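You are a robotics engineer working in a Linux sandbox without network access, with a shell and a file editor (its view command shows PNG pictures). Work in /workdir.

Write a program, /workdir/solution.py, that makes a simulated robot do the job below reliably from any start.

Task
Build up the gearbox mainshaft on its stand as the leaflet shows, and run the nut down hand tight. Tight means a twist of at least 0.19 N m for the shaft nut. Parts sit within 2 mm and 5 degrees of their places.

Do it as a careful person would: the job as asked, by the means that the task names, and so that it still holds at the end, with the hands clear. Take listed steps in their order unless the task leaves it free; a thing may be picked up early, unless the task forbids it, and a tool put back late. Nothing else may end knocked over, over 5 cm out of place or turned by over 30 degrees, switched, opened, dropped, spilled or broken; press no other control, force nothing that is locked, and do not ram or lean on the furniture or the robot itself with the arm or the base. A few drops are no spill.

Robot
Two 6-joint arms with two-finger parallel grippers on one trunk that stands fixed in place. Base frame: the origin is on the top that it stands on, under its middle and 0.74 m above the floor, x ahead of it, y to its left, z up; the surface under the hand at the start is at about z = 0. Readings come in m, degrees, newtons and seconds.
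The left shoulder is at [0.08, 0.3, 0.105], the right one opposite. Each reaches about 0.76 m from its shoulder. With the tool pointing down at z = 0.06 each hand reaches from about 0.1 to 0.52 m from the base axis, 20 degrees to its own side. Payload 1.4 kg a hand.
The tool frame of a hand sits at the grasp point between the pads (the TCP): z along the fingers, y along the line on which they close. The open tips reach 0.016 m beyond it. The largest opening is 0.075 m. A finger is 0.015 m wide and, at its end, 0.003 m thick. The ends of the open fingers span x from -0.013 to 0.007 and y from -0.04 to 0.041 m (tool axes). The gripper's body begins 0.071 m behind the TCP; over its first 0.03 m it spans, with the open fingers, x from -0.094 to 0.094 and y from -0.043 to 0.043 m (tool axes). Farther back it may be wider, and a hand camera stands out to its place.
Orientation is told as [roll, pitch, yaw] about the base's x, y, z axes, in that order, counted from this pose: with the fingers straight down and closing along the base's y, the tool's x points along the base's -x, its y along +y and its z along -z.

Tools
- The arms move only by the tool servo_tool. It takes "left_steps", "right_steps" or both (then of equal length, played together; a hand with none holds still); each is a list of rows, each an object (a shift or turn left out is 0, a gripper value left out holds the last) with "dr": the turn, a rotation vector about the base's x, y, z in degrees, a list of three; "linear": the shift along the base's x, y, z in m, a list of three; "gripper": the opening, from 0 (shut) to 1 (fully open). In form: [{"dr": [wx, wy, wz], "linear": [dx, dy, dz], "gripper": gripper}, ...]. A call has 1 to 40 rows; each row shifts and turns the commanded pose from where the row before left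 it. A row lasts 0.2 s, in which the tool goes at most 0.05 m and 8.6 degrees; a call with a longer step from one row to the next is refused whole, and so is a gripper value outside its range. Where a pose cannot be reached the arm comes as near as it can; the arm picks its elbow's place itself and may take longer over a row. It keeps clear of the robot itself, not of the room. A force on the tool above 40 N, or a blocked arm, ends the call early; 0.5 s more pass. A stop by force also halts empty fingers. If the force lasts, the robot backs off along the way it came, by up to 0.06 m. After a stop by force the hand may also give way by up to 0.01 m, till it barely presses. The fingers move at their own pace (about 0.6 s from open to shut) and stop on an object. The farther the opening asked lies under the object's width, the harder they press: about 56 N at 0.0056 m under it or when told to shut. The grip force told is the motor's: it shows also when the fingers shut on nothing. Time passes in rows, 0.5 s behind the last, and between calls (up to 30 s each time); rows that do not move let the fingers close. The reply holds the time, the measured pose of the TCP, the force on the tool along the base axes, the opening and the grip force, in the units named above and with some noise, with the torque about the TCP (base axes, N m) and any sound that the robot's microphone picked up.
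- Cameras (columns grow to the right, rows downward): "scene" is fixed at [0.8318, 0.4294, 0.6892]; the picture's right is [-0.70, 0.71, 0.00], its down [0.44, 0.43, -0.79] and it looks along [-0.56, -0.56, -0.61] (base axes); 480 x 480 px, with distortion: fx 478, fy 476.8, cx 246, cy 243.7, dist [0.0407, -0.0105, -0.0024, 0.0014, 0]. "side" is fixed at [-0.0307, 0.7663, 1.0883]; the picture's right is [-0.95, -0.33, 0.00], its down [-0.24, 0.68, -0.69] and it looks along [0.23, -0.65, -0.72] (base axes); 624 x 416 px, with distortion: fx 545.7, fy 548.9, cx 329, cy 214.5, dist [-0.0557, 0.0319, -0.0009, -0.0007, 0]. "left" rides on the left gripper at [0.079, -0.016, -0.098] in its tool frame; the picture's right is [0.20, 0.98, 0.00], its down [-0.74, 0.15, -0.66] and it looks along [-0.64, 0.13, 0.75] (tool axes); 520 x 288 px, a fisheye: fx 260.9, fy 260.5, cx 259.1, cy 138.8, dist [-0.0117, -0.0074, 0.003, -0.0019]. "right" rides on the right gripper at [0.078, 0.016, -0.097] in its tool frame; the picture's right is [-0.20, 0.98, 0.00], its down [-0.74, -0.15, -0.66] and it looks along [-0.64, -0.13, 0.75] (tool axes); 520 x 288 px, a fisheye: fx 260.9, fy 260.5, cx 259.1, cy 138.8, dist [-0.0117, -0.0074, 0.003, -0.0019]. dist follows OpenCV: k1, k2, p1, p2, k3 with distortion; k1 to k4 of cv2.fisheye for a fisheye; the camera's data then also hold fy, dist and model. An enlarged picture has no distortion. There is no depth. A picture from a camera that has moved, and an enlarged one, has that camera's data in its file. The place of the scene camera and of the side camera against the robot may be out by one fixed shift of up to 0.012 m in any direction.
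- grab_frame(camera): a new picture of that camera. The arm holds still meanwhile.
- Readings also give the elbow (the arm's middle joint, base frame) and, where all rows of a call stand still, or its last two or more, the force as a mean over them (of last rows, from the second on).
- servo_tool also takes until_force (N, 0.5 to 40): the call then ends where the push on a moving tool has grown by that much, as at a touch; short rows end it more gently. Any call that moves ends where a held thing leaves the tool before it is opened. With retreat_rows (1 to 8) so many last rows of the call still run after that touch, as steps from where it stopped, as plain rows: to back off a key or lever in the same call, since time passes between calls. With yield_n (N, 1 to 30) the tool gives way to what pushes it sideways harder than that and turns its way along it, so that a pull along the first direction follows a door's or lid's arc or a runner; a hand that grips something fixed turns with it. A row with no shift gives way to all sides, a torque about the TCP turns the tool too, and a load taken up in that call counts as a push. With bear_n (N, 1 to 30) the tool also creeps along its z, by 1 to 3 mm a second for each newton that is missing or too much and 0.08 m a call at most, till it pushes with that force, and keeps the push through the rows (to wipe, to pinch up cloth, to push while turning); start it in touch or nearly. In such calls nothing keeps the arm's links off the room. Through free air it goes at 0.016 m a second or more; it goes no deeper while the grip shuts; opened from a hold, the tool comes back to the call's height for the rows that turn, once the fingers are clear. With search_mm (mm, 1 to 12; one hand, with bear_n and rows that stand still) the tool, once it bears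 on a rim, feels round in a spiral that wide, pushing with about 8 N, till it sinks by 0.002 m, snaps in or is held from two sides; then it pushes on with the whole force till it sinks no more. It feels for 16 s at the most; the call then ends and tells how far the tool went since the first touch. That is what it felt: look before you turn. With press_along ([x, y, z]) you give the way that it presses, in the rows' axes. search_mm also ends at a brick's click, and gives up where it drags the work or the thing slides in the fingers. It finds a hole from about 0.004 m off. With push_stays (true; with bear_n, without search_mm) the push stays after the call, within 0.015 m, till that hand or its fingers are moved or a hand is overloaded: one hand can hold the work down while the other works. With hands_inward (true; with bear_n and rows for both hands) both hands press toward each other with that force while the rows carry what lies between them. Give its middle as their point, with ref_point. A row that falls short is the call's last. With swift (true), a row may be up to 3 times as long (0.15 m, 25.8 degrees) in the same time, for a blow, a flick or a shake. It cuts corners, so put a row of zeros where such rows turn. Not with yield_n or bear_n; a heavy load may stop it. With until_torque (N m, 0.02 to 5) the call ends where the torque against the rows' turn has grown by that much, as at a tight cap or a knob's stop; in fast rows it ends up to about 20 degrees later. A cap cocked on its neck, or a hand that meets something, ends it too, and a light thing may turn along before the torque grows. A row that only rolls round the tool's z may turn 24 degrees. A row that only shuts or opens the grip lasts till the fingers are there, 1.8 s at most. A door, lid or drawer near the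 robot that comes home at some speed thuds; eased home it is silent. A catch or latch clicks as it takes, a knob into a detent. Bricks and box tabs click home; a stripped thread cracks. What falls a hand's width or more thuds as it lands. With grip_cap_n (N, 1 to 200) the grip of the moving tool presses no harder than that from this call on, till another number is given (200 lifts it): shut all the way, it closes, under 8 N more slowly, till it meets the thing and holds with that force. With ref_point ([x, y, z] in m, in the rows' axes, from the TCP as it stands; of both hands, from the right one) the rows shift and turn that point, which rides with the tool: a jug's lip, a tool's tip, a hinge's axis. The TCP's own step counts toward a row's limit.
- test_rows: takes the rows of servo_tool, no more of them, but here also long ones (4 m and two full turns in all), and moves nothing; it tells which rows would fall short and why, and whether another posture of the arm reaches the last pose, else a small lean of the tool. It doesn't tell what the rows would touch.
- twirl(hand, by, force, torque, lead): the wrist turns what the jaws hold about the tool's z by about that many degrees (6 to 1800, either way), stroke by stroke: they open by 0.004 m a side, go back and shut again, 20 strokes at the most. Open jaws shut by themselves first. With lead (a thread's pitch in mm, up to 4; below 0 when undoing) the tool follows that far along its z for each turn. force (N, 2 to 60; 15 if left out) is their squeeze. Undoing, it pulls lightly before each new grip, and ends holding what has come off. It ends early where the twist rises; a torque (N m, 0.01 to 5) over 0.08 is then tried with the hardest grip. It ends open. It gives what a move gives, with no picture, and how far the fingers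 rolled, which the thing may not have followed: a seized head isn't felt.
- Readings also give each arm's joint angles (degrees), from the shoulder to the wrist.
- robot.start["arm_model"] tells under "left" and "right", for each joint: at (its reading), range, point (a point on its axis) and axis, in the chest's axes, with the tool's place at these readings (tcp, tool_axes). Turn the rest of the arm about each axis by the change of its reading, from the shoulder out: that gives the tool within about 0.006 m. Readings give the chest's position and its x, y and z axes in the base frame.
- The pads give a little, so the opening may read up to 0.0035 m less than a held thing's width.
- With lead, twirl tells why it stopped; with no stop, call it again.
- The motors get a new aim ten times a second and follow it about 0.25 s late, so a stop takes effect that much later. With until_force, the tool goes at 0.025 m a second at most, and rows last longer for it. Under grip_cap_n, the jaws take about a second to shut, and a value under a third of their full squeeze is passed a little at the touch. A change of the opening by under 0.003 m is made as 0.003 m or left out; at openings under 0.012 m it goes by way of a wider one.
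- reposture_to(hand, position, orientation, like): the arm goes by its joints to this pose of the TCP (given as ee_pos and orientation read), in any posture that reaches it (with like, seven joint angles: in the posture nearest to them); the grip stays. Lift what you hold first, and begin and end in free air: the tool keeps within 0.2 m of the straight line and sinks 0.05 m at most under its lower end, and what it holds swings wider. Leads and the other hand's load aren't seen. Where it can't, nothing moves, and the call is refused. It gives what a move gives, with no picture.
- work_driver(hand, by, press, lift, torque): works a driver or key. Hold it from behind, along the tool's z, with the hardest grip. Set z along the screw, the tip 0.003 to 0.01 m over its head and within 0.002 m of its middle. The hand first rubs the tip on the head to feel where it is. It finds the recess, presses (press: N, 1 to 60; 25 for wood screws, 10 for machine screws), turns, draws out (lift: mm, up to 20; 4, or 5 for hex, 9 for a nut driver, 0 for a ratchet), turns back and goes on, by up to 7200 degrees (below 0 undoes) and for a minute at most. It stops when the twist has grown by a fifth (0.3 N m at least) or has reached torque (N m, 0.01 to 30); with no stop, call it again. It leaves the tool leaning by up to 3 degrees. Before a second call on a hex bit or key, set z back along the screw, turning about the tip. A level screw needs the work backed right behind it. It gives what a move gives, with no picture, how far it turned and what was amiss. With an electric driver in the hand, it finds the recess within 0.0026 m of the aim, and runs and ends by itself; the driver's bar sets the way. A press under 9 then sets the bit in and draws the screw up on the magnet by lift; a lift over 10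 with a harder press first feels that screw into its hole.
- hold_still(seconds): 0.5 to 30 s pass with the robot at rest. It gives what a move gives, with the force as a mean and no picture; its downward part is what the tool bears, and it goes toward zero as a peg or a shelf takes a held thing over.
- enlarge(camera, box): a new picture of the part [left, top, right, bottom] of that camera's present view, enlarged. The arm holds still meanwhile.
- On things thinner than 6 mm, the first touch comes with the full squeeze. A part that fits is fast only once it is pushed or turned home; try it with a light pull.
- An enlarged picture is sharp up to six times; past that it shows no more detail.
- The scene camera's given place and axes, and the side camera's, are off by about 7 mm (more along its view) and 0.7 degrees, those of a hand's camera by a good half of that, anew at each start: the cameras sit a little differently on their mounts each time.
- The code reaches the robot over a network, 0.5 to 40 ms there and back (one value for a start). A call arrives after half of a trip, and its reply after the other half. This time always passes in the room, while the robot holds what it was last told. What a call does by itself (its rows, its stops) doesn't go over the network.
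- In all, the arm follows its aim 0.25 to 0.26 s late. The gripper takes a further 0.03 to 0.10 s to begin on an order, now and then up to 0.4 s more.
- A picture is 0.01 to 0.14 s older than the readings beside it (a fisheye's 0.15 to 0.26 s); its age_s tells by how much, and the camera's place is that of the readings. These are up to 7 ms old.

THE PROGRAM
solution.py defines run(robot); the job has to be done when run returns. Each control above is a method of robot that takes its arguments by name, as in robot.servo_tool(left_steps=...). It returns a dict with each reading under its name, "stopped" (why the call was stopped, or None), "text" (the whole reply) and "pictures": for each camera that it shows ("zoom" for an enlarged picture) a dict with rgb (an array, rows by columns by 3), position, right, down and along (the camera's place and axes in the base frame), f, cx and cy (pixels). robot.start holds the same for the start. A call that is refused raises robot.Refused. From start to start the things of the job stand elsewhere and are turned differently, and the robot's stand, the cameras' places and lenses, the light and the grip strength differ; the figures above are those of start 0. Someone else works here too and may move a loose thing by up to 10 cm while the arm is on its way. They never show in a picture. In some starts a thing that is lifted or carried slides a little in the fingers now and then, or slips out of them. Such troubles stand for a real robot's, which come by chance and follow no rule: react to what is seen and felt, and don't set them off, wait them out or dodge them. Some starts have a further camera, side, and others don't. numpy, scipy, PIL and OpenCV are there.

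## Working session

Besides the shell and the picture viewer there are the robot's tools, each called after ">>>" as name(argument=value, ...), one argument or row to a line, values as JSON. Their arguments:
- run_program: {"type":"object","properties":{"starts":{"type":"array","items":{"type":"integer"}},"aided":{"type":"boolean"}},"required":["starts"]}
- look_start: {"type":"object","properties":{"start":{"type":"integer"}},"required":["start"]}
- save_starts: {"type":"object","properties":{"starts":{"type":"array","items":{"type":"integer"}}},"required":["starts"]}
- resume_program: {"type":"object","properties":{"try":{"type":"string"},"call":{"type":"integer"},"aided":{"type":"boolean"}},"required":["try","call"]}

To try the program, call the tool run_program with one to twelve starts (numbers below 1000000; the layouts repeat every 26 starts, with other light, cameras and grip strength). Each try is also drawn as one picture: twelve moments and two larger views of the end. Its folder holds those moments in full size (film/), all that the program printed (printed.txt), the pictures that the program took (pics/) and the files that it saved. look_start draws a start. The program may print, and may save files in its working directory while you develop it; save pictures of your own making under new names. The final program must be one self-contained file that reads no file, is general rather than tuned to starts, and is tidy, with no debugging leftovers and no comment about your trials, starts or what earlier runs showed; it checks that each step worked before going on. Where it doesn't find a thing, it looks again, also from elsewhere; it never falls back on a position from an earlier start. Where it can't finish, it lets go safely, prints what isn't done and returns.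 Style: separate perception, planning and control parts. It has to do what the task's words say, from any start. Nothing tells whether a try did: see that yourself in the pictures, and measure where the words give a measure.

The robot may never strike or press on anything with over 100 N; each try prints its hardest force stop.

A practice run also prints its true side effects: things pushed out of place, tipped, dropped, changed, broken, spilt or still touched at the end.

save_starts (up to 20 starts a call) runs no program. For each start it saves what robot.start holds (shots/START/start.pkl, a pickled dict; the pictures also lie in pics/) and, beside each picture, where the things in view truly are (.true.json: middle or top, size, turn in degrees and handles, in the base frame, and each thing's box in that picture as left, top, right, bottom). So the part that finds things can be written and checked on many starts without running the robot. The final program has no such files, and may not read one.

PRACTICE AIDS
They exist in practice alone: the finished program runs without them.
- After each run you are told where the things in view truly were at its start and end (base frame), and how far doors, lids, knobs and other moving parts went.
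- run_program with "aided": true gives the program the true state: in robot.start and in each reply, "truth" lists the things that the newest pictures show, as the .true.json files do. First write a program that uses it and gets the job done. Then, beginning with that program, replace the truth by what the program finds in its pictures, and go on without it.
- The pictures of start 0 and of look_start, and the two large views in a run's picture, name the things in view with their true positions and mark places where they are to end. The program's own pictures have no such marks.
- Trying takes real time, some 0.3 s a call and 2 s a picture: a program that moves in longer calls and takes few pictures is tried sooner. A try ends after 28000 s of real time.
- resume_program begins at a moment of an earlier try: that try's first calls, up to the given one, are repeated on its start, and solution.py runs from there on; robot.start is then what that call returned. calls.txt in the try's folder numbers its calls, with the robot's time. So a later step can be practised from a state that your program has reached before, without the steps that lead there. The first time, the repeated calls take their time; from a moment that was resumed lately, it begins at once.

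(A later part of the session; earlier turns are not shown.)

>>> run_program(
  starts=[130,133,134,135,137,139,147,148,150,154],
)

```text
start 130: the program ran to its end; ended at 279 s after 207 calls; force stops 0; side effects: none; picture: runs/030_start130/film.png
truly, at the start (base frame, m): thrust washer middle [0.238, 0.092, 0.019], turned -89.0 degrees; large needle bearing middle [0.383, -0.3, 0.014], turned 83.0 degrees; large gear middle [0.467, 0.248, 0.014], turned 52.0 degrees; synchro ring middle [0.24, 0.007, 0.02], turned -89.0 degrees; synchro hub middle [0.148, -0.418, 0.008], turned 106.0 degrees; selector sleeve middle [0.389, 0.028, 0.012], turned 173.0 degrees; synchro ring middle [0.242, -0.078, 0.02], turned -89.0 degrees; small needle bearing middle [0.417, -0.136, 0.013], turned -39.0 degrees; small gear middle [0.402, -0.405, 0.013], turned -116.0 degrees; spacer middle [0.258, -0.319, 0.006], turned -91.0 degrees; ball bearing middle [0.167, -0.312, 0.007], turned 134.0 degrees; shaft nut middle [0.121, 0.077, 0.008], turned -107.0 degrees; leaflet middle [0.61, -0.203, 0.133], turned -100.0 degrees; parts board middle [0.24, 0.007, 0.008], turned -89.0 degrees
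truly, at the end (base frame, m): thrust washer middle [0.343, 0.235, 0.003], turned -112.0 degrees; large needle bearing middle [0.383, -0.3, 0.014], turned 83.0 degrees; large gear middle [0.467, 0.248, 0.014], turned 52.0 degrees; synchro ring middle [0.24, 0.007, 0.02], turned -89.0 degrees; synchro hub middle [0.148, -0.418, 0.008], turned 106.0 degrees; selector sleeve middle [0.389, 0.028, 0.012], turned 173.0 degrees; synchro ring middle [0.242, -0.078, 0.02], turned -89.0 degrees; small needle bearing middle [0.417, -0.136, 0.013], turned -39.0 degrees; small gear middle [0.402, -0.405, 0.013], turned -116.0 degrees; spacer middle [0.258, -0.319, 0.006], turned -91.0 degrees; ball bearing middle [0.167, -0.312, 0.007], turned 134.0 degrees; shaft nut middle [0.121, 0.077, 0.008], turned -107.0 degrees
#205 Stopped: the thrust washer could not be fitted. Not fitted: thrust washer, large needle bearing, large gear, lower synchro ring, synchro hub, selector sleeve, upper synchro ring, small needle bearing, small gear, spacer, ball bearing, shaft nut.
cpu 95

start 133: the program ran to its end; ended at 1651 s after 1526 calls; force stops 0; side effects: none; picture: runs/030_start133/film.png
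truly, at the start (base frame, m): thrust washer middle [0.143, 0.182, 0.019], turned -58.0 degrees; large needle bearing middle [0.44, -0.184, 0.014], turned 103.0 degrees; large gear middle [0.436, 0.337, 0.014], turned 103.0 degrees; synchro ring middle [0.188, 0.11, 0.02], turned -58.0 degrees; synchro hub middle [0.338, 0.095, 0.008], turned -54.0 degrees; selector sleeve middle [0.483, 0.21, 0.012], turned -93.0 degrees; synchro ring middle [0.233, 0.037, 0.02], turned -58.0 degrees; small needle bearing middle [0.168, -0.207, 0.013], turned -87.0 degrees; small gear middle [0.225, -0.351, 0.013], turned -59.0 degrees; spacer middle [0.324, -0.287, 0.006], turned -122.0 degrees; ball bearing middle [0.175, -0.104, 0.007], turned 159.0 degrees; shaft nut middle [0.364, 0.216, 0.008], turned -150.0 degrees; leaflet middle [0.594, -0.071, 0.133], turned -93.0 degrees; parts board middle [0.188, 0.11, 0.008], turned -58.0 degrees
truly, at the end (base frame, m): thrust washer middle [0.3, -0.1, 0.053], turned 165.0 degrees; large needle bearing middle [0.3, -0.1, 0.069], turned 125.0 degrees; large gear middle [0.3, -0.1, 0.069], turned 38.0 degrees; synchro ring middle [0.3, -0.1, 0.079], turned -130.0 degrees; synchro hub middle [0.3, -0.1, 0.091], turned -90.0 degrees; selector sleeve middle [0.3, -0.1, 0.09], turned -130.0 degrees; synchro ring middle [0.3, -0.1, 0.103], turned -68.0 degrees; small needle bearing middle [0.3, -0.1, 0.112], turned -21.0 degrees; small gear middle [0.3, -0.1, 0.112], turned 28.0 degrees; spacer middle [0.3, -0.1, 0.131], turned -52.0 degrees; ball bearing middle [0.3, -0.1, 0.144], turned 159.0 degrees; shaft nut middle [0.3, -0.1, 0.16], turned 79.0 degrees; parts board middle [0.188, 0.11, 0.008], turned -58.0 degrees
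#890 the spacer is not where it was; trying again
#1524 The mainshaft is built up and its nut is tight.
cpu 237

start 134: the program ran to its end; ended at 1571 s after 1485 calls; force stops 0; side effects: none; picture: runs/030_start134/film.png
truly, at the start (base frame, m): thrust washer middle [0.247, 0.209, 0.019], turned -103.0 degrees; large needle bearing middle [0.306, -0.423, 0.014], turned 39.0 degrees; large gear middle [0.093, 0.084, 0.014], turned 97.0 degrees; synchro ring middle [0.228, 0.126, 0.02], turned -103.0 degrees; synchro hub middle [0.229, -0.428, 0.008], turned -142.0 degrees; selector sleeve middle [0.376, 0.226, 0.012], turned -164.0 degrees; synchro ring middle [0.208, 0.043, 0.02], turned -103.0 degrees; small needle bearing middle [0.399, -0.401, 0.013], turned -5.0 degrees; small gear middle [0.307, -0.28, 0.013], turned -111.0 degrees; spacer middle [0.199, -0.099, 0.006], turned -64.0 degrees; ball bearing middle [0.421, -0.168, 0.007], turned -79.0 degrees; shaft nut middle [0.437, -0.065, 0.008], turned 152.0 degrees; parts board middle [0.228, 0.126, 0.008], turned -103.0 degrees; leaflet middle [0.586, -0.021, 0.133], turned -90.0 degrees
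truly, at the end (base frame, m): thrust washer middle [0.3, -0.1, 0.053], turned -135.0 degrees; large needle bearing middle [0.3, -0.1, 0.069], turned 168.0 degrees; large gear middle [0.3, -0.1, 0.069], turned 8.0 degrees; synchro ring middle [0.3, -0.1, 0.079], turned -152.0 degrees; synchro hub middle [0.3, -0.1, 0.091], turned -30.0 degrees; selector sleeve middle [0.3, -0.1, 0.09], turned 151.0 degrees; synchro ring middle [0.3, -0.1, 0.103], turned -139.0 degrees; small needle bearing middle [0.3, -0.1, 0.112], turned 50.0 degrees; small gear middle [0.3, -0.1, 0.112], turned -76.0 degrees; spacer middle [0.3, -0.1, 0.131], turned -51.0 degrees; ball bearing middle [0.3, -0.1, 0.144], turned -60.0 degrees; shaft nut middle [0.3, -0.1, 0.16], turned 60.0 degrees; parts board middle [0.228, 0.126, 0.008], turned -103.0 degrees
#1483 The mainshaft is built up and its nut is tight.
cpu 220

start 135: the program ran to its end; ended at 1092 s after 945 calls; force stops 1, the hardest at 40 N; side effects: none; picture: runs/030_start135/film.png
truly, at the start (base frame, m): thrust washer middle [0.119, 0.08, 0.019], turned -93.0 degrees; large needle bearing middle [0.281, -0.338, 0.014], turned -93.0 degrees; large gear middle [0.351, -0.029, 0.014], turned 39.0 degrees; synchro ring middle [0.115, -0.005, 0.02], turned -93.0 degrees; synchro hub middle [0.417, -0.499, 0.008], turned 137.0 degrees; selector sleeve middle [0.439, -0.208, 0.012], turned -158.0 degrees; synchro ring middle [0.11, -0.09, 0.02], turned -93.0 degrees; small needle bearing middle [0.158, -0.273, 0.013], turned -165.0 degrees; small gear middle [0.437, -0.382, 0.013], turned -84.0 degrees; spacer middle [0.409, -0.292, 0.006], turned 119.0 degrees; ball bearing middle [0.296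, -0.605, 0.007], turned 113.0 degrees; shaft nut middle [0.426, 0.082, 0.008], turned -102.0 degrees; leaflet middle [0.607, -0.19, 0.133], turned -93.0 degrees; parts board middle [0.115, -0.005, 0.008], turned -93.0 degrees
truly, at the end (base frame, m): thrust washer middle [0.3, -0.2, 0.053], turned -174.0 degrees; large needle bearing middle [0.3, -0.2, 0.069], turned 113.0 degrees; large gear middle [0.3, -0.2, 0.069], turned 17.0 degrees; synchro ring middle [0.3, -0.2, 0.079], turned -164.0 degrees; synchro hub middle [0.3, -0.2, 0.091], turned -150.0 degrees; selector sleeve middle [0.3, -0.2, 0.09], turned -170.0 degrees; synchro ring middle [0.3, -0.2, 0.103], turned -104.0 degrees; small needle bearing middle [0.114, -0.346, 0.014], turned 144.0 degrees; small gear middle [0.437, -0.382, 0.013], turned -84.0 degrees; spacer middle [0.409, -0.291, 0.006], turned 120.0 degrees; ball bearing middle [0.296, -0.605, 0.007], turned 113.0 degrees
#177 the large needle bearing is not where it was; trying again
#889 the small needle bearing cannot be reached; trying again
#898 the small needle bearing cannot be reached; trying again
#907 the small needle bearing cannot be reached; trying again
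#916 the small needle bearing cannot be reached; trying again
#925 the small needle bearing cannot be reached; trying again
#934 the small needle bearing cannot be reached; trying again
#943 Stopped: the small needle bearing could not be fitted. Not fitted: small needle bearing, small gear, spacer, ball bearing, shaft nut.
cpu 308

start 137: the program ran to its end; ended at 611 s after 434 calls; force stops 0; side effects: none; picture: runs/030_start137/film.png
truly, at the start (base frame, m): thrust washer middle [0.233, 0.128, 0.019], turned -119.0 degrees; large needle bearing middle [0.391, -0.244, 0.014], turned -27.0 degrees; large gear middle [0.407, -0.009, 0.014], turned -42.0 degrees; synchro ring middle [0.192, 0.053, 0.02], turned -119.0 degrees; synchro hub middle [0.423, -0.131, 0.008], turned 164.0 degrees; selector sleeve middle [0.421, 0.215, 0.012], turned -155.0 degrees; synchro ring middle [0.152, -0.022, 0.02], turned -119.0 degrees; small needle bearing middle [0.379, -0.433, 0.013], turned -137.0 degrees; small gear middle [0.258, -0.255, 0.013], turned -106.0 degrees; spacer middle [0.101, -0.182, 0.006], turned 97.0 degrees; ball bearing middle [0.25, -0.344, 0.007], turned 65.0 degrees; shaft nut middle [0.421, 0.074, 0.008], turned -92.0 degrees; leaflet middle [0.575, -0.059, 0.133], turned -91.0 degrees; parts board middle [0.192, 0.053, 0.008], turned -119.0 degrees
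truly, at the end (base frame, m): thrust washer middle [0.3, -0.1, 0.053], turned -146.0 degrees; large needle bearing middle [0.46, -0.091, 0.016], turned -34.0 degrees; large gear middle [0.407, -0.009, 0.014], turned -42.0 degrees; synchro ring middle [0.192, 0.053, 0.02], turned -119.0 degrees; synchro hub middle [0.424, -0.131, 0.008], turned 164.0 degrees; selector sleeve middle [0.421, 0.215, 0.012], turned -155.0 degrees; synchro ring middle [0.152, -0.022, 0.02], turned -119.0 degrees; small needle bearing middle [0.379, -0.433, 0.013], turned -137.0 degrees; small gear middle [0.258, -0.255, 0.013], turned -106.0 degrees; spacer middle [0.101, -0.182, 0.006], turned 97.0 degrees; ball bearing middle [0.25, -0.344, 0.007], turned 65.0 degrees; shaft nut middle [0.421, 0.074, 0.008], turned -92.0 degrees
#279 the large needle bearing is not where it was; trying again
#329 the fingers did not close on the large needle bearing; trying again
#337 the large needle bearing is not where it was; trying again
#423 the fingers did not close on the large needle bearing; trying again
#431 the large needle bearing is not where it was; trying again
#432 Stopped: the large needle bearing could not be fitted. Not fitted: large needle bearing, large gear, lower synchro ring, synchro hub, selector sleeve, upper synchro ring, small needle bearing, small gear, spacer, ball bearing, shaft nut.
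cpu 304

start 139: the program ran to its end; ended at 944 s after 843 calls; force stops 1, the hardest at 47 N; side effects: none; picture: runs/030_start139/film.png
truly, at the start (base frame, m): thrust washer middle [0.204, 0.189, 0.019], turned -117.0 degrees; large needle bearing middle [0.182, -0.145, 0.014], turned -8.0 degrees; large gear middle [0.377, -0.249, 0.014], turned 166.0 degrees; synchro ring middle [0.165, 0.114, 0.02], turned -117.0 degrees; synchro hub middle [0.166, -0.075, 0.008], turned 36.0 degrees; selector sleeve middle [0.368, 0.118, 0.012], turned 160.0 degrees; synchro ring middle [0.126, 0.038, 0.02], turned -117.0 degrees; small needle bearing middle [0.398, -0.055, 0.013], turned -7.0 degrees; small gear middle [0.272, -0.248, 0.013], turned -105.0 degrees; spacer middle [0.113, -0.176, 0.006], turned 151.0 degrees; ball bearing middle [0.119, -0.406, 0.007], turned 153.0 degrees; shaft nut middle [0.163, 0.313, 0.008], turned -98.0 degrees; leaflet middle [0.592, -0.199, 0.133], turned -104.0 degrees; parts board middle [0.165, 0.114, 0.008], turned -117.0 degrees
truly, at the end (base frame, m): thrust washer middle [0.3, -0.1, 0.053], turned 59.0 degrees; large needle bearing middle [0.3, -0.1, 0.069], turned 3.0 degrees; large gear middle [0.3, -0.1, 0.069], turned 166.0 degrees; synchro ring middle [0.3, -0.1, 0.079], turned -145.0 degrees; synchro hub middle [0.3, -0.1, 0.091], turned 30.0 degrees; selector sleeve middle [0.3, -0.1, 0.09], turned 130.0 degrees; synchro ring middle [0.3, -0.1, 0.103], turned -94.0 degrees; small needle bearing middle [0.451, -0.014, 0.014], turned -68.0 degrees; small gear middle [0.272, -0.248, 0.013], turned -105.0 degrees; spacer middle [0.113, -0.176, 0.006], turned 151.0 degrees; ball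 bearing middle [0.119, -0.406, 0.007], turned 153.0 degrees; shaft nut middle [0.163, 0.313, 0.008], turned -98.0 degrees; parts board middle [0.164, 0.114, 0.008], turned -118.0 degrees
#253 the right arm was stopped on its way (stopped in row 24 (right hand): the held thing left the tool; the commanded pose is now the measured one); trying again
#426 the right hand was stopped (stopped in row 8 (right hand): the held thing left the tool; the commanded pose is now the measured one); trying again
#835 the small needle bearing cannot be reached; trying again
#836 the small needle bearing cannot be reached; trying again
#837 the small needle bearing cannot be reached; trying again
#838 the small needle bearing cannot be reached; trying again
#839 the small needle bearing cannot be reached; trying again
#840 the small needle bearing cannot be reached; trying again
#841 Stopped: the small needle bearing could not be fitted. Not fitted: small needle bearing, small gear, spacer, ball bearing, shaft nut.
cpu 267

start 147: the program ran to its end; ended at 1810 s after 1646 calls; force stops 0; side effects: none; picture: runs/030_start147/film.png
truly, at the start (base frame, m): thrust washer middle [0.243, 0.162, 0.019], turned -93.0 degrees; large needle bearing middle [0.394, -0.564, 0.014], turned 164.0 degrees; large gear middle [0.134, 0.102, 0.014], turned 36.0 degrees; synchro ring middle [0.239, 0.078, 0.02], turned -93.0 degrees; synchro hub middle [0.404, -0.279, 0.008], turned -10.0 degrees; selector sleeve middle [0.172, -0.119, 0.012], turned -119.0 degrees; synchro ring middle [0.235, -0.007, 0.02], turned -93.0 degrees; small needle bearing middle [0.145, -0.394, 0.013], turned -132.0 degrees; small gear middle [0.258, -0.363, 0.013], turned -125.0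 degrees; spacer middle [0.301, -0.448, 0.006], turned -10.0 degrees; ball bearing middle [0.318, -0.565, 0.007], turned 64.0 degrees; shaft nut middle [0.349, -0.046, 0.008], turned 116.0 degrees; parts board middle [0.239, 0.078, 0.008], turned -93.0 degrees
truly, at the end (base frame, m): thrust washer middle [0.3, -0.2, 0.053], turned -78.0 degrees; large needle bearing middle [0.3, -0.2, 0.069], turned -56.0 degrees; large gear middle [0.3, -0.2, 0.069], turned -20.0 degrees; synchro ring middle [0.3, -0.2, 0.079], turned 106.0 degrees; synchro hub middle [0.3, -0.2, 0.091], turned 31.0 degrees; selector sleeve middle [0.3, -0.2, 0.09], turned -129.0 degrees; synchro ring middle [0.3, -0.2, 0.103], turned -101.0 degrees; small needle bearing middle [0.3, -0.2, 0.112], turned -173.0 degrees; small gear middle [0.3, -0.2, 0.112], turned -62.0 degrees; spacer middle [0.3, -0.2, 0.131], turned 13.0 degrees; ball bearing middle [0.3, -0.2, 0.144], turned 105.0 degrees; shaft nut middle [0.3, -0.2, 0.16], turned 42.0 degrees
#450 the fingers did not close on the lower synchro ring; trying again
#688 the right arm was stopped on its way (stopped in row 11 (right hand): the held thing left the tool; the commanded pose is now the measured one); trying again
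#989 the right hand was stopped (stopped in row 8 (right hand): the held thing left the tool; the commanded pose is now the measured one); trying again
#1066 the right hand was stopped (stopped in row 8 (right hand): the held thing left the tool; the commanded pose is now the measured one); trying again
#1644 The mainshaft is built up and its nut is tight.
cpu 248

start 148: the program ran to its end; ended at 256 s after 213 calls; force stops 0; side effects: none; picture: runs/030_start148/film.png
truly, at the start (base frame, m): thrust washer middle [0.125, 0.093, 0.019], turned -79.0 degrees; large needle bearing middle [0.422, -0.113, 0.014], turned 49.0 degrees; large gear middle [0.326, -0.026, 0.014], turned 6.0 degrees; synchro ring middle [0.142, 0.009, 0.02], turned -79.0 degrees; synchro hub middle [0.42, -0.186, 0.008], turned -74.0 degrees; selector sleeve middle [0.42, 0.117, 0.012], turned -59.0 degrees; synchro ring middle [0.159, -0.074, 0.02], turned -79.0 degrees; small needle bearing middle [0.298, -0.316, 0.013], turned -160.0 degrees; small gear middle [0.24, -0.4, 0.013], turned -69.0 degrees; spacer middle [0.256, -0.532, 0.006], turned -83.0 degrees; ball bearing middle [0.194, -0.294, 0.007], turned 28.0 degrees; shaft nut middle [0.31, 0.322, 0.008], turned -69.0 degrees; leaflet middle [0.613, -0.068, 0.133], turned -80.0 degrees; parts board middle [0.142, 0.009, 0.008], turned -79.0 degrees
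truly, at the end (base frame, m): thrust washer middle [0.3, -0.15, 0.053], turned -73.0 degrees; large needle bearing middle [0.484, -0.078, 0.016], turned 115.0 degrees; large gear middle [0.326, -0.026, 0.014], turned 6.0 degrees; synchro ring middle [0.142, 0.009, 0.02], turned -79.0 degrees; synchro hub middle [0.42, -0.186, 0.008], turned -74.0 degrees; selector sleeve middle [0.42, 0.117, 0.012], turned -59.0 degrees; synchro ring middle [0.159, -0.074, 0.02], turned -79.0 degrees; small needle bearing middle [0.298, -0.316, 0.013], turned -160.0 degrees; small gear middle [0.24, -0.4, 0.013], turned -69.0 degrees; spacer middle [0.256, -0.532, 0.006], turned -83.0 degrees; ball bearing middle [0.194, -0.294, 0.007], turned 28.0 degrees; shaft nut middle [0.31, 0.322, 0.008], turned -69.0 degrees
#205 the large needle bearing cannot be reached; trying again
#206 the large needle bearing cannot be reached; trying again
#207 the large needle bearing cannot be reached; trying again
#208 the large needle bearing cannot be reached; trying again
#209 the large needle bearing cannot be reached; trying again
#210 the large needle bearing cannot be reached; trying again
#211 Stopped: the large needle bearing could not be fitted. Not fitted: large needle bearing, large gear, lower synchro ring, synchro hub, selector sleeve, upper synchro ring, small needle bearing, small gear, spacer, ball bearing, shaft nut.
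cpu 81

start 150: the program ran to its end; ended at 1884 s after 1709 calls; force stops 0; side effects: none; picture: runs/030_start150/film.png
truly, at the start (base frame, m): thrust washer middle [0.21, 0.193, 0.019], turned -59.0 degrees; large needle bearing middle [0.285, -0.395, 0.014], turned -175.0 degrees; large gear middle [0.12, -0.177, 0.014], turned -81.0 degrees; synchro ring middle [0.254, 0.12, 0.02], turned -59.0 degrees; synchro hub middle [0.379, -0.179, 0.008], turned -87.0 degrees; selector sleeve middle [0.197, -0.079, 0.012], turned 39.0 degrees; synchro ring middle [0.297, 0.047, 0.02], turned -59.0 degrees; small needle bearing middle [0.135, -0.259, 0.013], turned -149.0 degrees; small gear middle [0.38, -0.281, 0.013], turned -74.0 degrees; spacer middle [0.258, -0.267, 0.006], turned -59.0 degrees; ball bearing middle [0.407, -0.529, 0.007], turned 42.0 degrees; shaft nut middle [0.442, 0.174, 0.008], turned 177.0 degrees; parts board middle [0.254, 0.12, 0.008], turned -59.0 degrees; leaflet middle [0.627, -0.07, 0.133], turned -99.0 degrees
truly, at the end (base frame, m): thrust washer middle [0.3, -0.1, 0.053], turned 148.0 degrees; large needle bearing middle [0.3, -0.1, 0.069], turned -113.0 degrees; large gear middle [0.3, -0.1, 0.069], turned 1.0 degrees; synchro ring middle [0.3, -0.1, 0.079], turned -68.0 degrees; synchro hub middle [0.3, -0.1, 0.091], turned -30.0 degrees; selector sleeve middle [0.3, -0.1, 0.09], turned 70.0 degrees; synchro ring middle [0.3, -0.1, 0.103], turned -52.0 degrees; small needle bearing middle [0.3, -0.1, 0.112], turned 152.0 degrees; small gear middle [0.3, -0.1, 0.112], turned -38.0 degrees; spacer middle [0.3, -0.1, 0.131], turned -10.0 degrees; ball bearing middle [0.3, -0.1, 0.144], turned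 116.0 degrees; shaft nut middle [0.3, -0.1, 0.16], turned 66.0 degrees; parts board middle [0.255, 0.121, 0.008], turned -59.0 degrees
#182 the right hand was stopped (stopped in row 7 (right hand): the held thing left the tool; the commanded pose is now the measured one); trying again
#519 the fingers did not close on the lower synchro ring; trying again
#1707 The mainshaft is built up and its nut is tight.
cpu 261

start 154: the program ran to its end; ended at 1688 s after 1566 calls; force stops 0; side effects: none; picture: runs/030_start154/film.png
truly, at the start (base frame, m): thrust washer middle [0.239, 0.157, 0.019], turned -94.0 degrees; large needle bearing middle [0.182, -0.398, 0.014], turned 33.0 degrees; large gear middle [0.128, -0.027, 0.014], turned 103.0 degrees; synchro ring middle [0.232, 0.072, 0.02], turned -94.0 degrees; synchro hub middle [0.396, -0.026, 0.008], turned 169.0 degrees; selector sleeve middle [0.311, 0.261, 0.012], turned 177.0 degrees; synchro ring middle [0.226, -0.013, 0.02], turned -94.0 degrees; small needle bearing middle [0.363, -0.249, 0.013], turned -35.0 degrees; small gear middle [0.196, -0.296, 0.013], turned -105.0 degrees; spacer middle [0.108, -0.159, 0.006], turned 169.0 degrees; ball bearing middle [0.266, -0.552, 0.007], turned -61.0 degrees; shaft nut middle [0.324, -0.043, 0.008], turned 178.0 degrees; leaflet middle [0.615, -0.209, 0.133], turned -87.0 degrees; parts board middle [0.232, 0.072, 0.008], turned -94.0 degrees
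truly, at the end (base frame, m): thrust washer middle [0.3, -0.15, 0.053], turned -158.0 degrees; large needle bearing middle [0.3, -0.15, 0.069], turned -156.0 degrees; large gear middle [0.3, -0.15, 0.069], turned 59.0 degrees; synchro ring middle [0.3, -0.15, 0.079], turned -167.0 degrees; synchro hub middle [0.3, -0.15, 0.091], turned 90.0 degrees; selector sleeve middle [0.3, -0.15, 0.09], turned 110.0 degrees; synchro ring middle [0.3, -0.15, 0.103], turned -60.0 degrees; small needle bearing middle [0.3, -0.15, 0.112], turned -14.0 degrees; small gear middle [0.3, -0.15, 0.112], turned -38.0 degrees; spacer middle [0.3, -0.15, 0.131], turned 159.0 degrees; ball bearing middle [0.3, -0.15, 0.144], turned 22.0 degrees; shaft nut middle [0.3, -0.15, 0.16], turned 110.0 degrees
#709 the upper synchro ring is not where it was; trying again
#723 the upper synchro ring is not where it was; trying again
#737 the upper synchro ring is not where it was; trying again
#1564 The mainshaft is built up and its nut is tight.
cpu 257
```

```bash
cd /workdir; sed -n '/DROP/,$p' runs/030_start130/trace.txt | grep -v "settle\|relax\|grip\|visit" | cut -c1-170 | head -60; echo; sed -n '/DROP large needle/,$p' runs/030_start137/trace.txt | grep -v "relax\|visit" | cut -c1-170 | head -60
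```

```text
  148s #110 DROP thrust washer [282.4  19.  107. ]
  148s #110 MSG injected drop; trying again
  148s #110 >recover thrust washer
  152s #117 note thrust washer[289.9  58.8   4.4] tilt 12 0.69
  152s #117 fetching [289.9  58.8   4.4] left facing=1.7 lean=20.0 cost=0.2 opening=58.0 depth=7.0 (array([0.3, 0.2, 0. ]), np.float64(-0.21866894587393923))
  174s #125 askew_part thrust washer 0.68 [289.1  58.2   8.3] off [-1.4 -0.7  1.5] axis [20.5  0.5 97.9] low 1.6
  179s #128 askew_part thrust washer 0.58 [290.8  58.7   6.8] off [ 1.8  0.5 -1.5] axis [19.7  0.5 98. ] low 0.3
  193s #144 >put_down [330. 240.   0.] facing -13 lean 31 -> 31
  197s #147 held 0.52 [ 2.2  0.1 11.9] lean 31.5 roll 0.1 yaw 84.0 change [ 0.7  0.1 -0.6] 0.4 deg w40.3
  214s #165 loose_part thrust washer 0.69 [341.3 236.8   0.6] off [ 0.5 -0.8  0.6] tilt 0.1
  214s #165 fetching [341.3 236.8   0. ] right facing=82.3 lean=40.0 cost=2.6 opening=58.0 
  226s #173 note thrust washer[343.9 235.2   0. ] tilt 0 0.57
  226s #173 fetching [343.9 235.2   0. ] right facing=72.1 lean=40.0 cost=2.5 opening=58.0 
  234s #178 note thrust washer[342.1 238.7   0. ] tilt 0 0.56
  234s #178 fetching [342.1 238.7   0. ] right facing=82.4 lean=40.0 cost=2.6 opening=58.0 
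  239s #184 note thrust washer[341.5 235.8   0. ] tilt 0 0.60
  239s #184 fetching [341.5 235.8   0. ] right facing=82.3 lean=40.0 cost=2.5 opening=58.0 
  248s #192 note thrust washer[341.6 235.1   0. ] tilt 0 0.58 large gear[469.2 251.6   0. ] tilt 0 0.49
  248s #192 fetching [341.6 235.1   0. ] right facing=82.2 lean=40.0 cost=2.5 opening=58.0 
  258s #198 note thrust washer[341.9 237.1   0. ] tilt 0 0.57
  258s #198 fetching [341.9 237.1   0. ] right facing=82.3 lean=40.0 cost=2.6 opening=58.0 
  265s #205 note thrust washer[341.4 235.4   0. ] tilt 0 0.57 large gear[466.6 249.1   0. ] tilt 0 0.50
  265s #205 MSG Stopped: the thrust washer could not be fitted. Not fitted: thrust washer, large needle bearing, large gear, lower synchro ring, synchro hub, selector sle

  258s #218 DROP large needle bearing [ 304.  -103.4  226.8]
  258s #218 MSG injected drop; trying again
  258s #218 >recover large needle bearing
  259s #219 grip 47.1 F[ 0.4 -1.3 -2.6] T[0.04, -0.03, -0.04] w46.7
  262s #222 stand 0.68 n=52 surprise [-0.3 -1.6 -1.6] mm [ 0.1 -0.   0. ] deg
  262s #222 see_fitted large needle bearing 0.16 dz 74.0 xy [-0.3  0.5] tilt 1.4 yaw 0.7
  264s #225 stand 0.69 n=491 surprise [-2.9 -0.3 -0.9] mm [-0.   0.3  1. ] deg
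  264s #225 see_fitted large needle bearing 0.18 dz 2.1 xy [-0.4  0.2] tilt 1.2 yaw 0.2
  268s #228 stand 0.65 n=451 surprise [ 1.  -1.9 -0.2] mm [-0.  -0.1 -1.1] deg
  268s #228 see_fitted large needle bearing 0.15 dz 0.9 xy [-0.5  1.8] tilt 2.5 yaw -1.2
  370s #274 note large needle bearing[348.4  43.1  36.1] tilt 0 0.38 spacer[ 102.9 -178.     0. ] tilt 0 0.61
  370s #274 fetching [348.4  43.1  36.1] left facing=-45.2 lean=20.0 cost=0.2 opening=47.1 depth=7.0 (array([0.3, 0. , 0. ]), np.float64(-0.7277587060183097))
  378s #275 grip 47.1 F[ 1.7 -0.5  1.8] T[0.12, 0.03, 0.05] w47.0
  380s #279 askew_part large needle bearing 0.16 [349.5  39.   63. ] off [ 1.1 -4.1 12.9] axis [ -1.1   2.5 100. ] low 48.6
  380s #279 MSG the large needle bearing is not where it was; trying again
  380s #279 >recover large needle bearing
  381s #280 grip 47.1 F[-2.   2.2 -0.8] T[0.08, 0.01, 0.06] w47.0
  420s #305 note large needle bearing[347.9  44.5  35.3] tilt 1 0.39 ball bearing[ 254.5 -339.8    0. ] tilt 0 0.64
  420s #305 fetching [347.9  44.5  35.3] left facing=-28.2 lean=35.0 cost=0.3 opening=47.1 depth=7.0 (array([0.3, 0. , 0. ]), np.float64(-0.5515837769719267))
  431s #306 grip 47.1 F[-1.  -0.5 -2.2] T[-0.02, -0.03, -0.01] w47.0
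  433s #310 askew_part large needle bearing 0.29 [354.6  22.7  44.4] off [  6.7 -21.6  -5. ] axis [  2.7  -1.2 100. ] low 29.9
  435s #313 askew_part large needle bearing 0.23 [357.3  14.7  39.2] off [ 2.6 -8.1 -5.1] axis [ 3.5 -2.4 99.9] low 24.6
  439s #318 settle True n=5 [-0.1 -0.8  0.1] mm [ 0.1 -0.1  0.2] deg
  448s #328 settle True n=8 [ 0.9 -0.   0.3] mm [ 0.3  0.4 -0.1] deg
  449s #329 grip 0.0 F[-1.8  1.8 -1.4] T[0.01, -0.07, 0.01] w0.0
  449s #329 MSG the fingers did not close on the large needle bearing; trying again
  449s #329 >recover large needle bearing
  451s #330 grip 47.1 F[-2.5  3.3 -0.5] T[0.01, -0.05, -0.05] w47.3
  452s #332 withdraw n=2
  452s #332 fetching [356.8  15.   25.3] left facing=-34.4 lean=5.0 cost=0.7 opening=47.1 depth=7.0 (array([0.4, 0. , 0. ]), np.float64(-0.4158674550209364))
  453s #333 grip 47.1 F[ 2.2 -1.8  0.5] T[-0.07, -0.01, -0.02] w47.3
  456s #337 askew_part large needle bearing 0.08 [357.7  14.7  41. ] off [0.4 0.1 1.7] axis [ 0.1 -6.3 99.8] low 26.0
  456s #337 MSG the large needle bearing is not where it was; trying again
  456s #337 >recover large needle bearing
  457s #338 grip 47.1 F[-3.8  3.7 -1.7] T[0.0, -0.04, 0.03] w47.3
  575s #406 note large needle bearing[348.9  41.1  35.2] tilt 1 0.36
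  575s #406 fetching [348.9  41.1  35.2] left facing=-65.6 lean=35.0 cost=0.4 opening=47.1 depth=7.0 (array([0.3, 0. , 0. ]), np.float64(-1.0801363751730957))
  585s #407 grip 47.1 F[ 1.1 -1.3  1.2] T[0.06, 0.04, -0.04] w47.3
  587s #411 askew_part large needle bearing 0.25 [371.   41.1  43.1] off [22.   0.3 -6.1] axis [ 4.2 -2.2 99.9] low 28.4
  590s #414 askew_part large needle bearing 0.28 [380.5  38.8  38.3] off [ 9.5 -2.3 -4.7] axis [  1.4  -1.4 100. ] low 24.0
  593s #418 settle True n=4 [-0.4  0.9 -0.2] mm [0.1 0.1 0.2] deg
  597s #422 settle True n=2 [ 0.8 -0.3 -0.1] mm [ 0.3  0.  -0.1] deg
  599s #423 grip 0.0 F[-1.6  1.2 -1.3] T[-0.08, 0.02, 0.0] w0.0
  599s #423 MSG the fingers did not close on the large needle bearing; trying again
  599s #423 >recover large needle bearing
  600s #424 grip 47.1 F[-1.6  2.  -0.3] T[-0.04, -0.03, -0.01] w47.5
  601s #426 withdraw n=2
  601s #426 fetching [380.3  39.   24.3] left facing=-3.7 lean=20.0 cost=0.6 opening=47.1 depth=7.0 (array([0.3, 0.2, 0. ]), np.float64(-0.21866894587393923))
  602s #427 grip 47.1 F[ 0.3 -1.4 -1.7] T[0.03, -0.06, 0.05] w47.5
  605s #431 askew_part large needle bearing 0.06 [384.9  31.2  45.2] off [ 4.4 -7.6  6.8] axis [-0.  -3.9 99.9] low 30.6
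  605s #431 MSG the large needle bearing is not where it was; trying again
  605s #431 >recover large needle bearing
  606s #432 grip 47.1 F[-2.9  3.1 -1.5] T[-0.02, 0.0, -0.03] w47.5
  606s #432 MSG Stopped: the large needle bearing could not be fitted. Not fitted: large needle bearing, large gear, lower synchro ring, synchro hub, selector sleeve, upp
```

```bash
cd /workdir && ls && wc -l src/*.py && cat build.py && ls runs 2>/dev/null | tail; ls -d try* 2>/dev/null | tail
```

```text
build.py
bundle.py
common.py
drp.py
e1.py
e2.py
e3.py
e4.py
ed.py
explib.py
fake.py
kin.py
lib.py
mont.py
obs.py
partfit0.pkl
partfit1.pkl
parts0.py
pics
runs
selfb.pkl
selfx.pkl
selfxy.pkl
shots
solution.py
src
src_028
standfit.pkl
standobs.pkl
standpar.pkl
stands.pkl
start0
sv.py
t1.py
t10.py
t11.py
t12.py
t13.py
t14.py
t15.py
t16.py
t17.py
t18.py
t19.py
t2.py
t20.py
t21.py
t22.py
t23.py
t24.py
t25.py
t26.py
t27.py
t28.py
t29.py
t3.py
t30.py
t31.py
t32.py
t33.py
t34.py
t35.py
t36.py
t37.py
t38.py
t39.py
t4.py
t40.py
t41.py
t42.py
t43.py
t44.py
t45.py
t46.py
t47.py
t48.py
t49.py
t5.py
t50.py
t51.py
t6.py
t7.py
t8.py
t9.py
v
x
   115 src/a_head.py
   122 src/b_kin.py
   298 src/c_shape.py
   199 src/d_view.py
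    63 src/e_calib.py
   219 src/f_find.py
   145 src/g_eyes.py
   120 src/h_room.py
   478 src/i_plan.py
   222 src/j_arm.py
   156 src/k_job.py
   102 src/l_carry.py
   194 src/m_fit.py
   132 src/n_nut.py
  2565 total
"""build.py [extra.py ...] [RUN:CALL]: src/*.py (+ experiments, + a checkpoint) -> solution.py"""
import glob,sys,pickle,base64,zlib
files=sorted(glob.glob('/workdir/src/*.py'))+[a for a in sys.argv[1:] if ':' not in a]
text='\n\n\n'.join(open(f).read().strip('\n') for f in files)+'\n'
cp=[a for a in sys.argv[1:] if ':' in a]
if cp:
    run,n=cp[0].split(':'); C=pickle.load(open(f'/workdir/runs/{run}/cp.pkl','rb'))
    if not n or int(n) not in C: print({k:pickle.loads(v)['tag'] for k,v in C.items()}); sys.exit()
    text+='CP=%r\n'%base64.b64encode(zlib.compress(C[int(n)])).decode()
elif len(sys.argv)>1: text+='CP=None\n'
open('/workdir/solution.py','w').write(text)
compile(text,'solution.py','exec'); print(len(text.splitlines()),'lines')
import os,dis,builtins,types,re,tempfile
os.chdir(tempfile.mkdtemp()); G={}; code=compile(text,'solution.py','exec'); exec(code,G)
def walk(c):
    for i in dis.get_instructions(c):
        if i.opname=='LOAD_GLOBAL' and i.argval not in G and not hasattr(builtins,i.argval): print('UNDEFINED',i.argval,c.co_name)
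    for k in c.co_consts:
        if isinstance(k,types.CodeType): walk(k)
walk(code)
known=set(re.findall(r'def (\w+)',text))|set(re.findall(r'\.(\w+)(?:, [\w.]+)* (?:[-+]?=)',text))|set(re.findall(r'self\.(\w+)(?=[^\n]* = )',text))|set(re.findall(r'^    (\w+)(?:, \w+)*(?::| =)',text,re.M))|{'BORDER'}
for n in sorted(set(re.findall(r'(?:self|arm|bench|planner|eyes|part|kind)\.(\w+)',text))-known): print('UNKNOWN ATTR',n)
030_start130
030_start133
030_start134
030_start135
030_start137
030_start139
030_start147
030_start148
030_start150
030_start154
```

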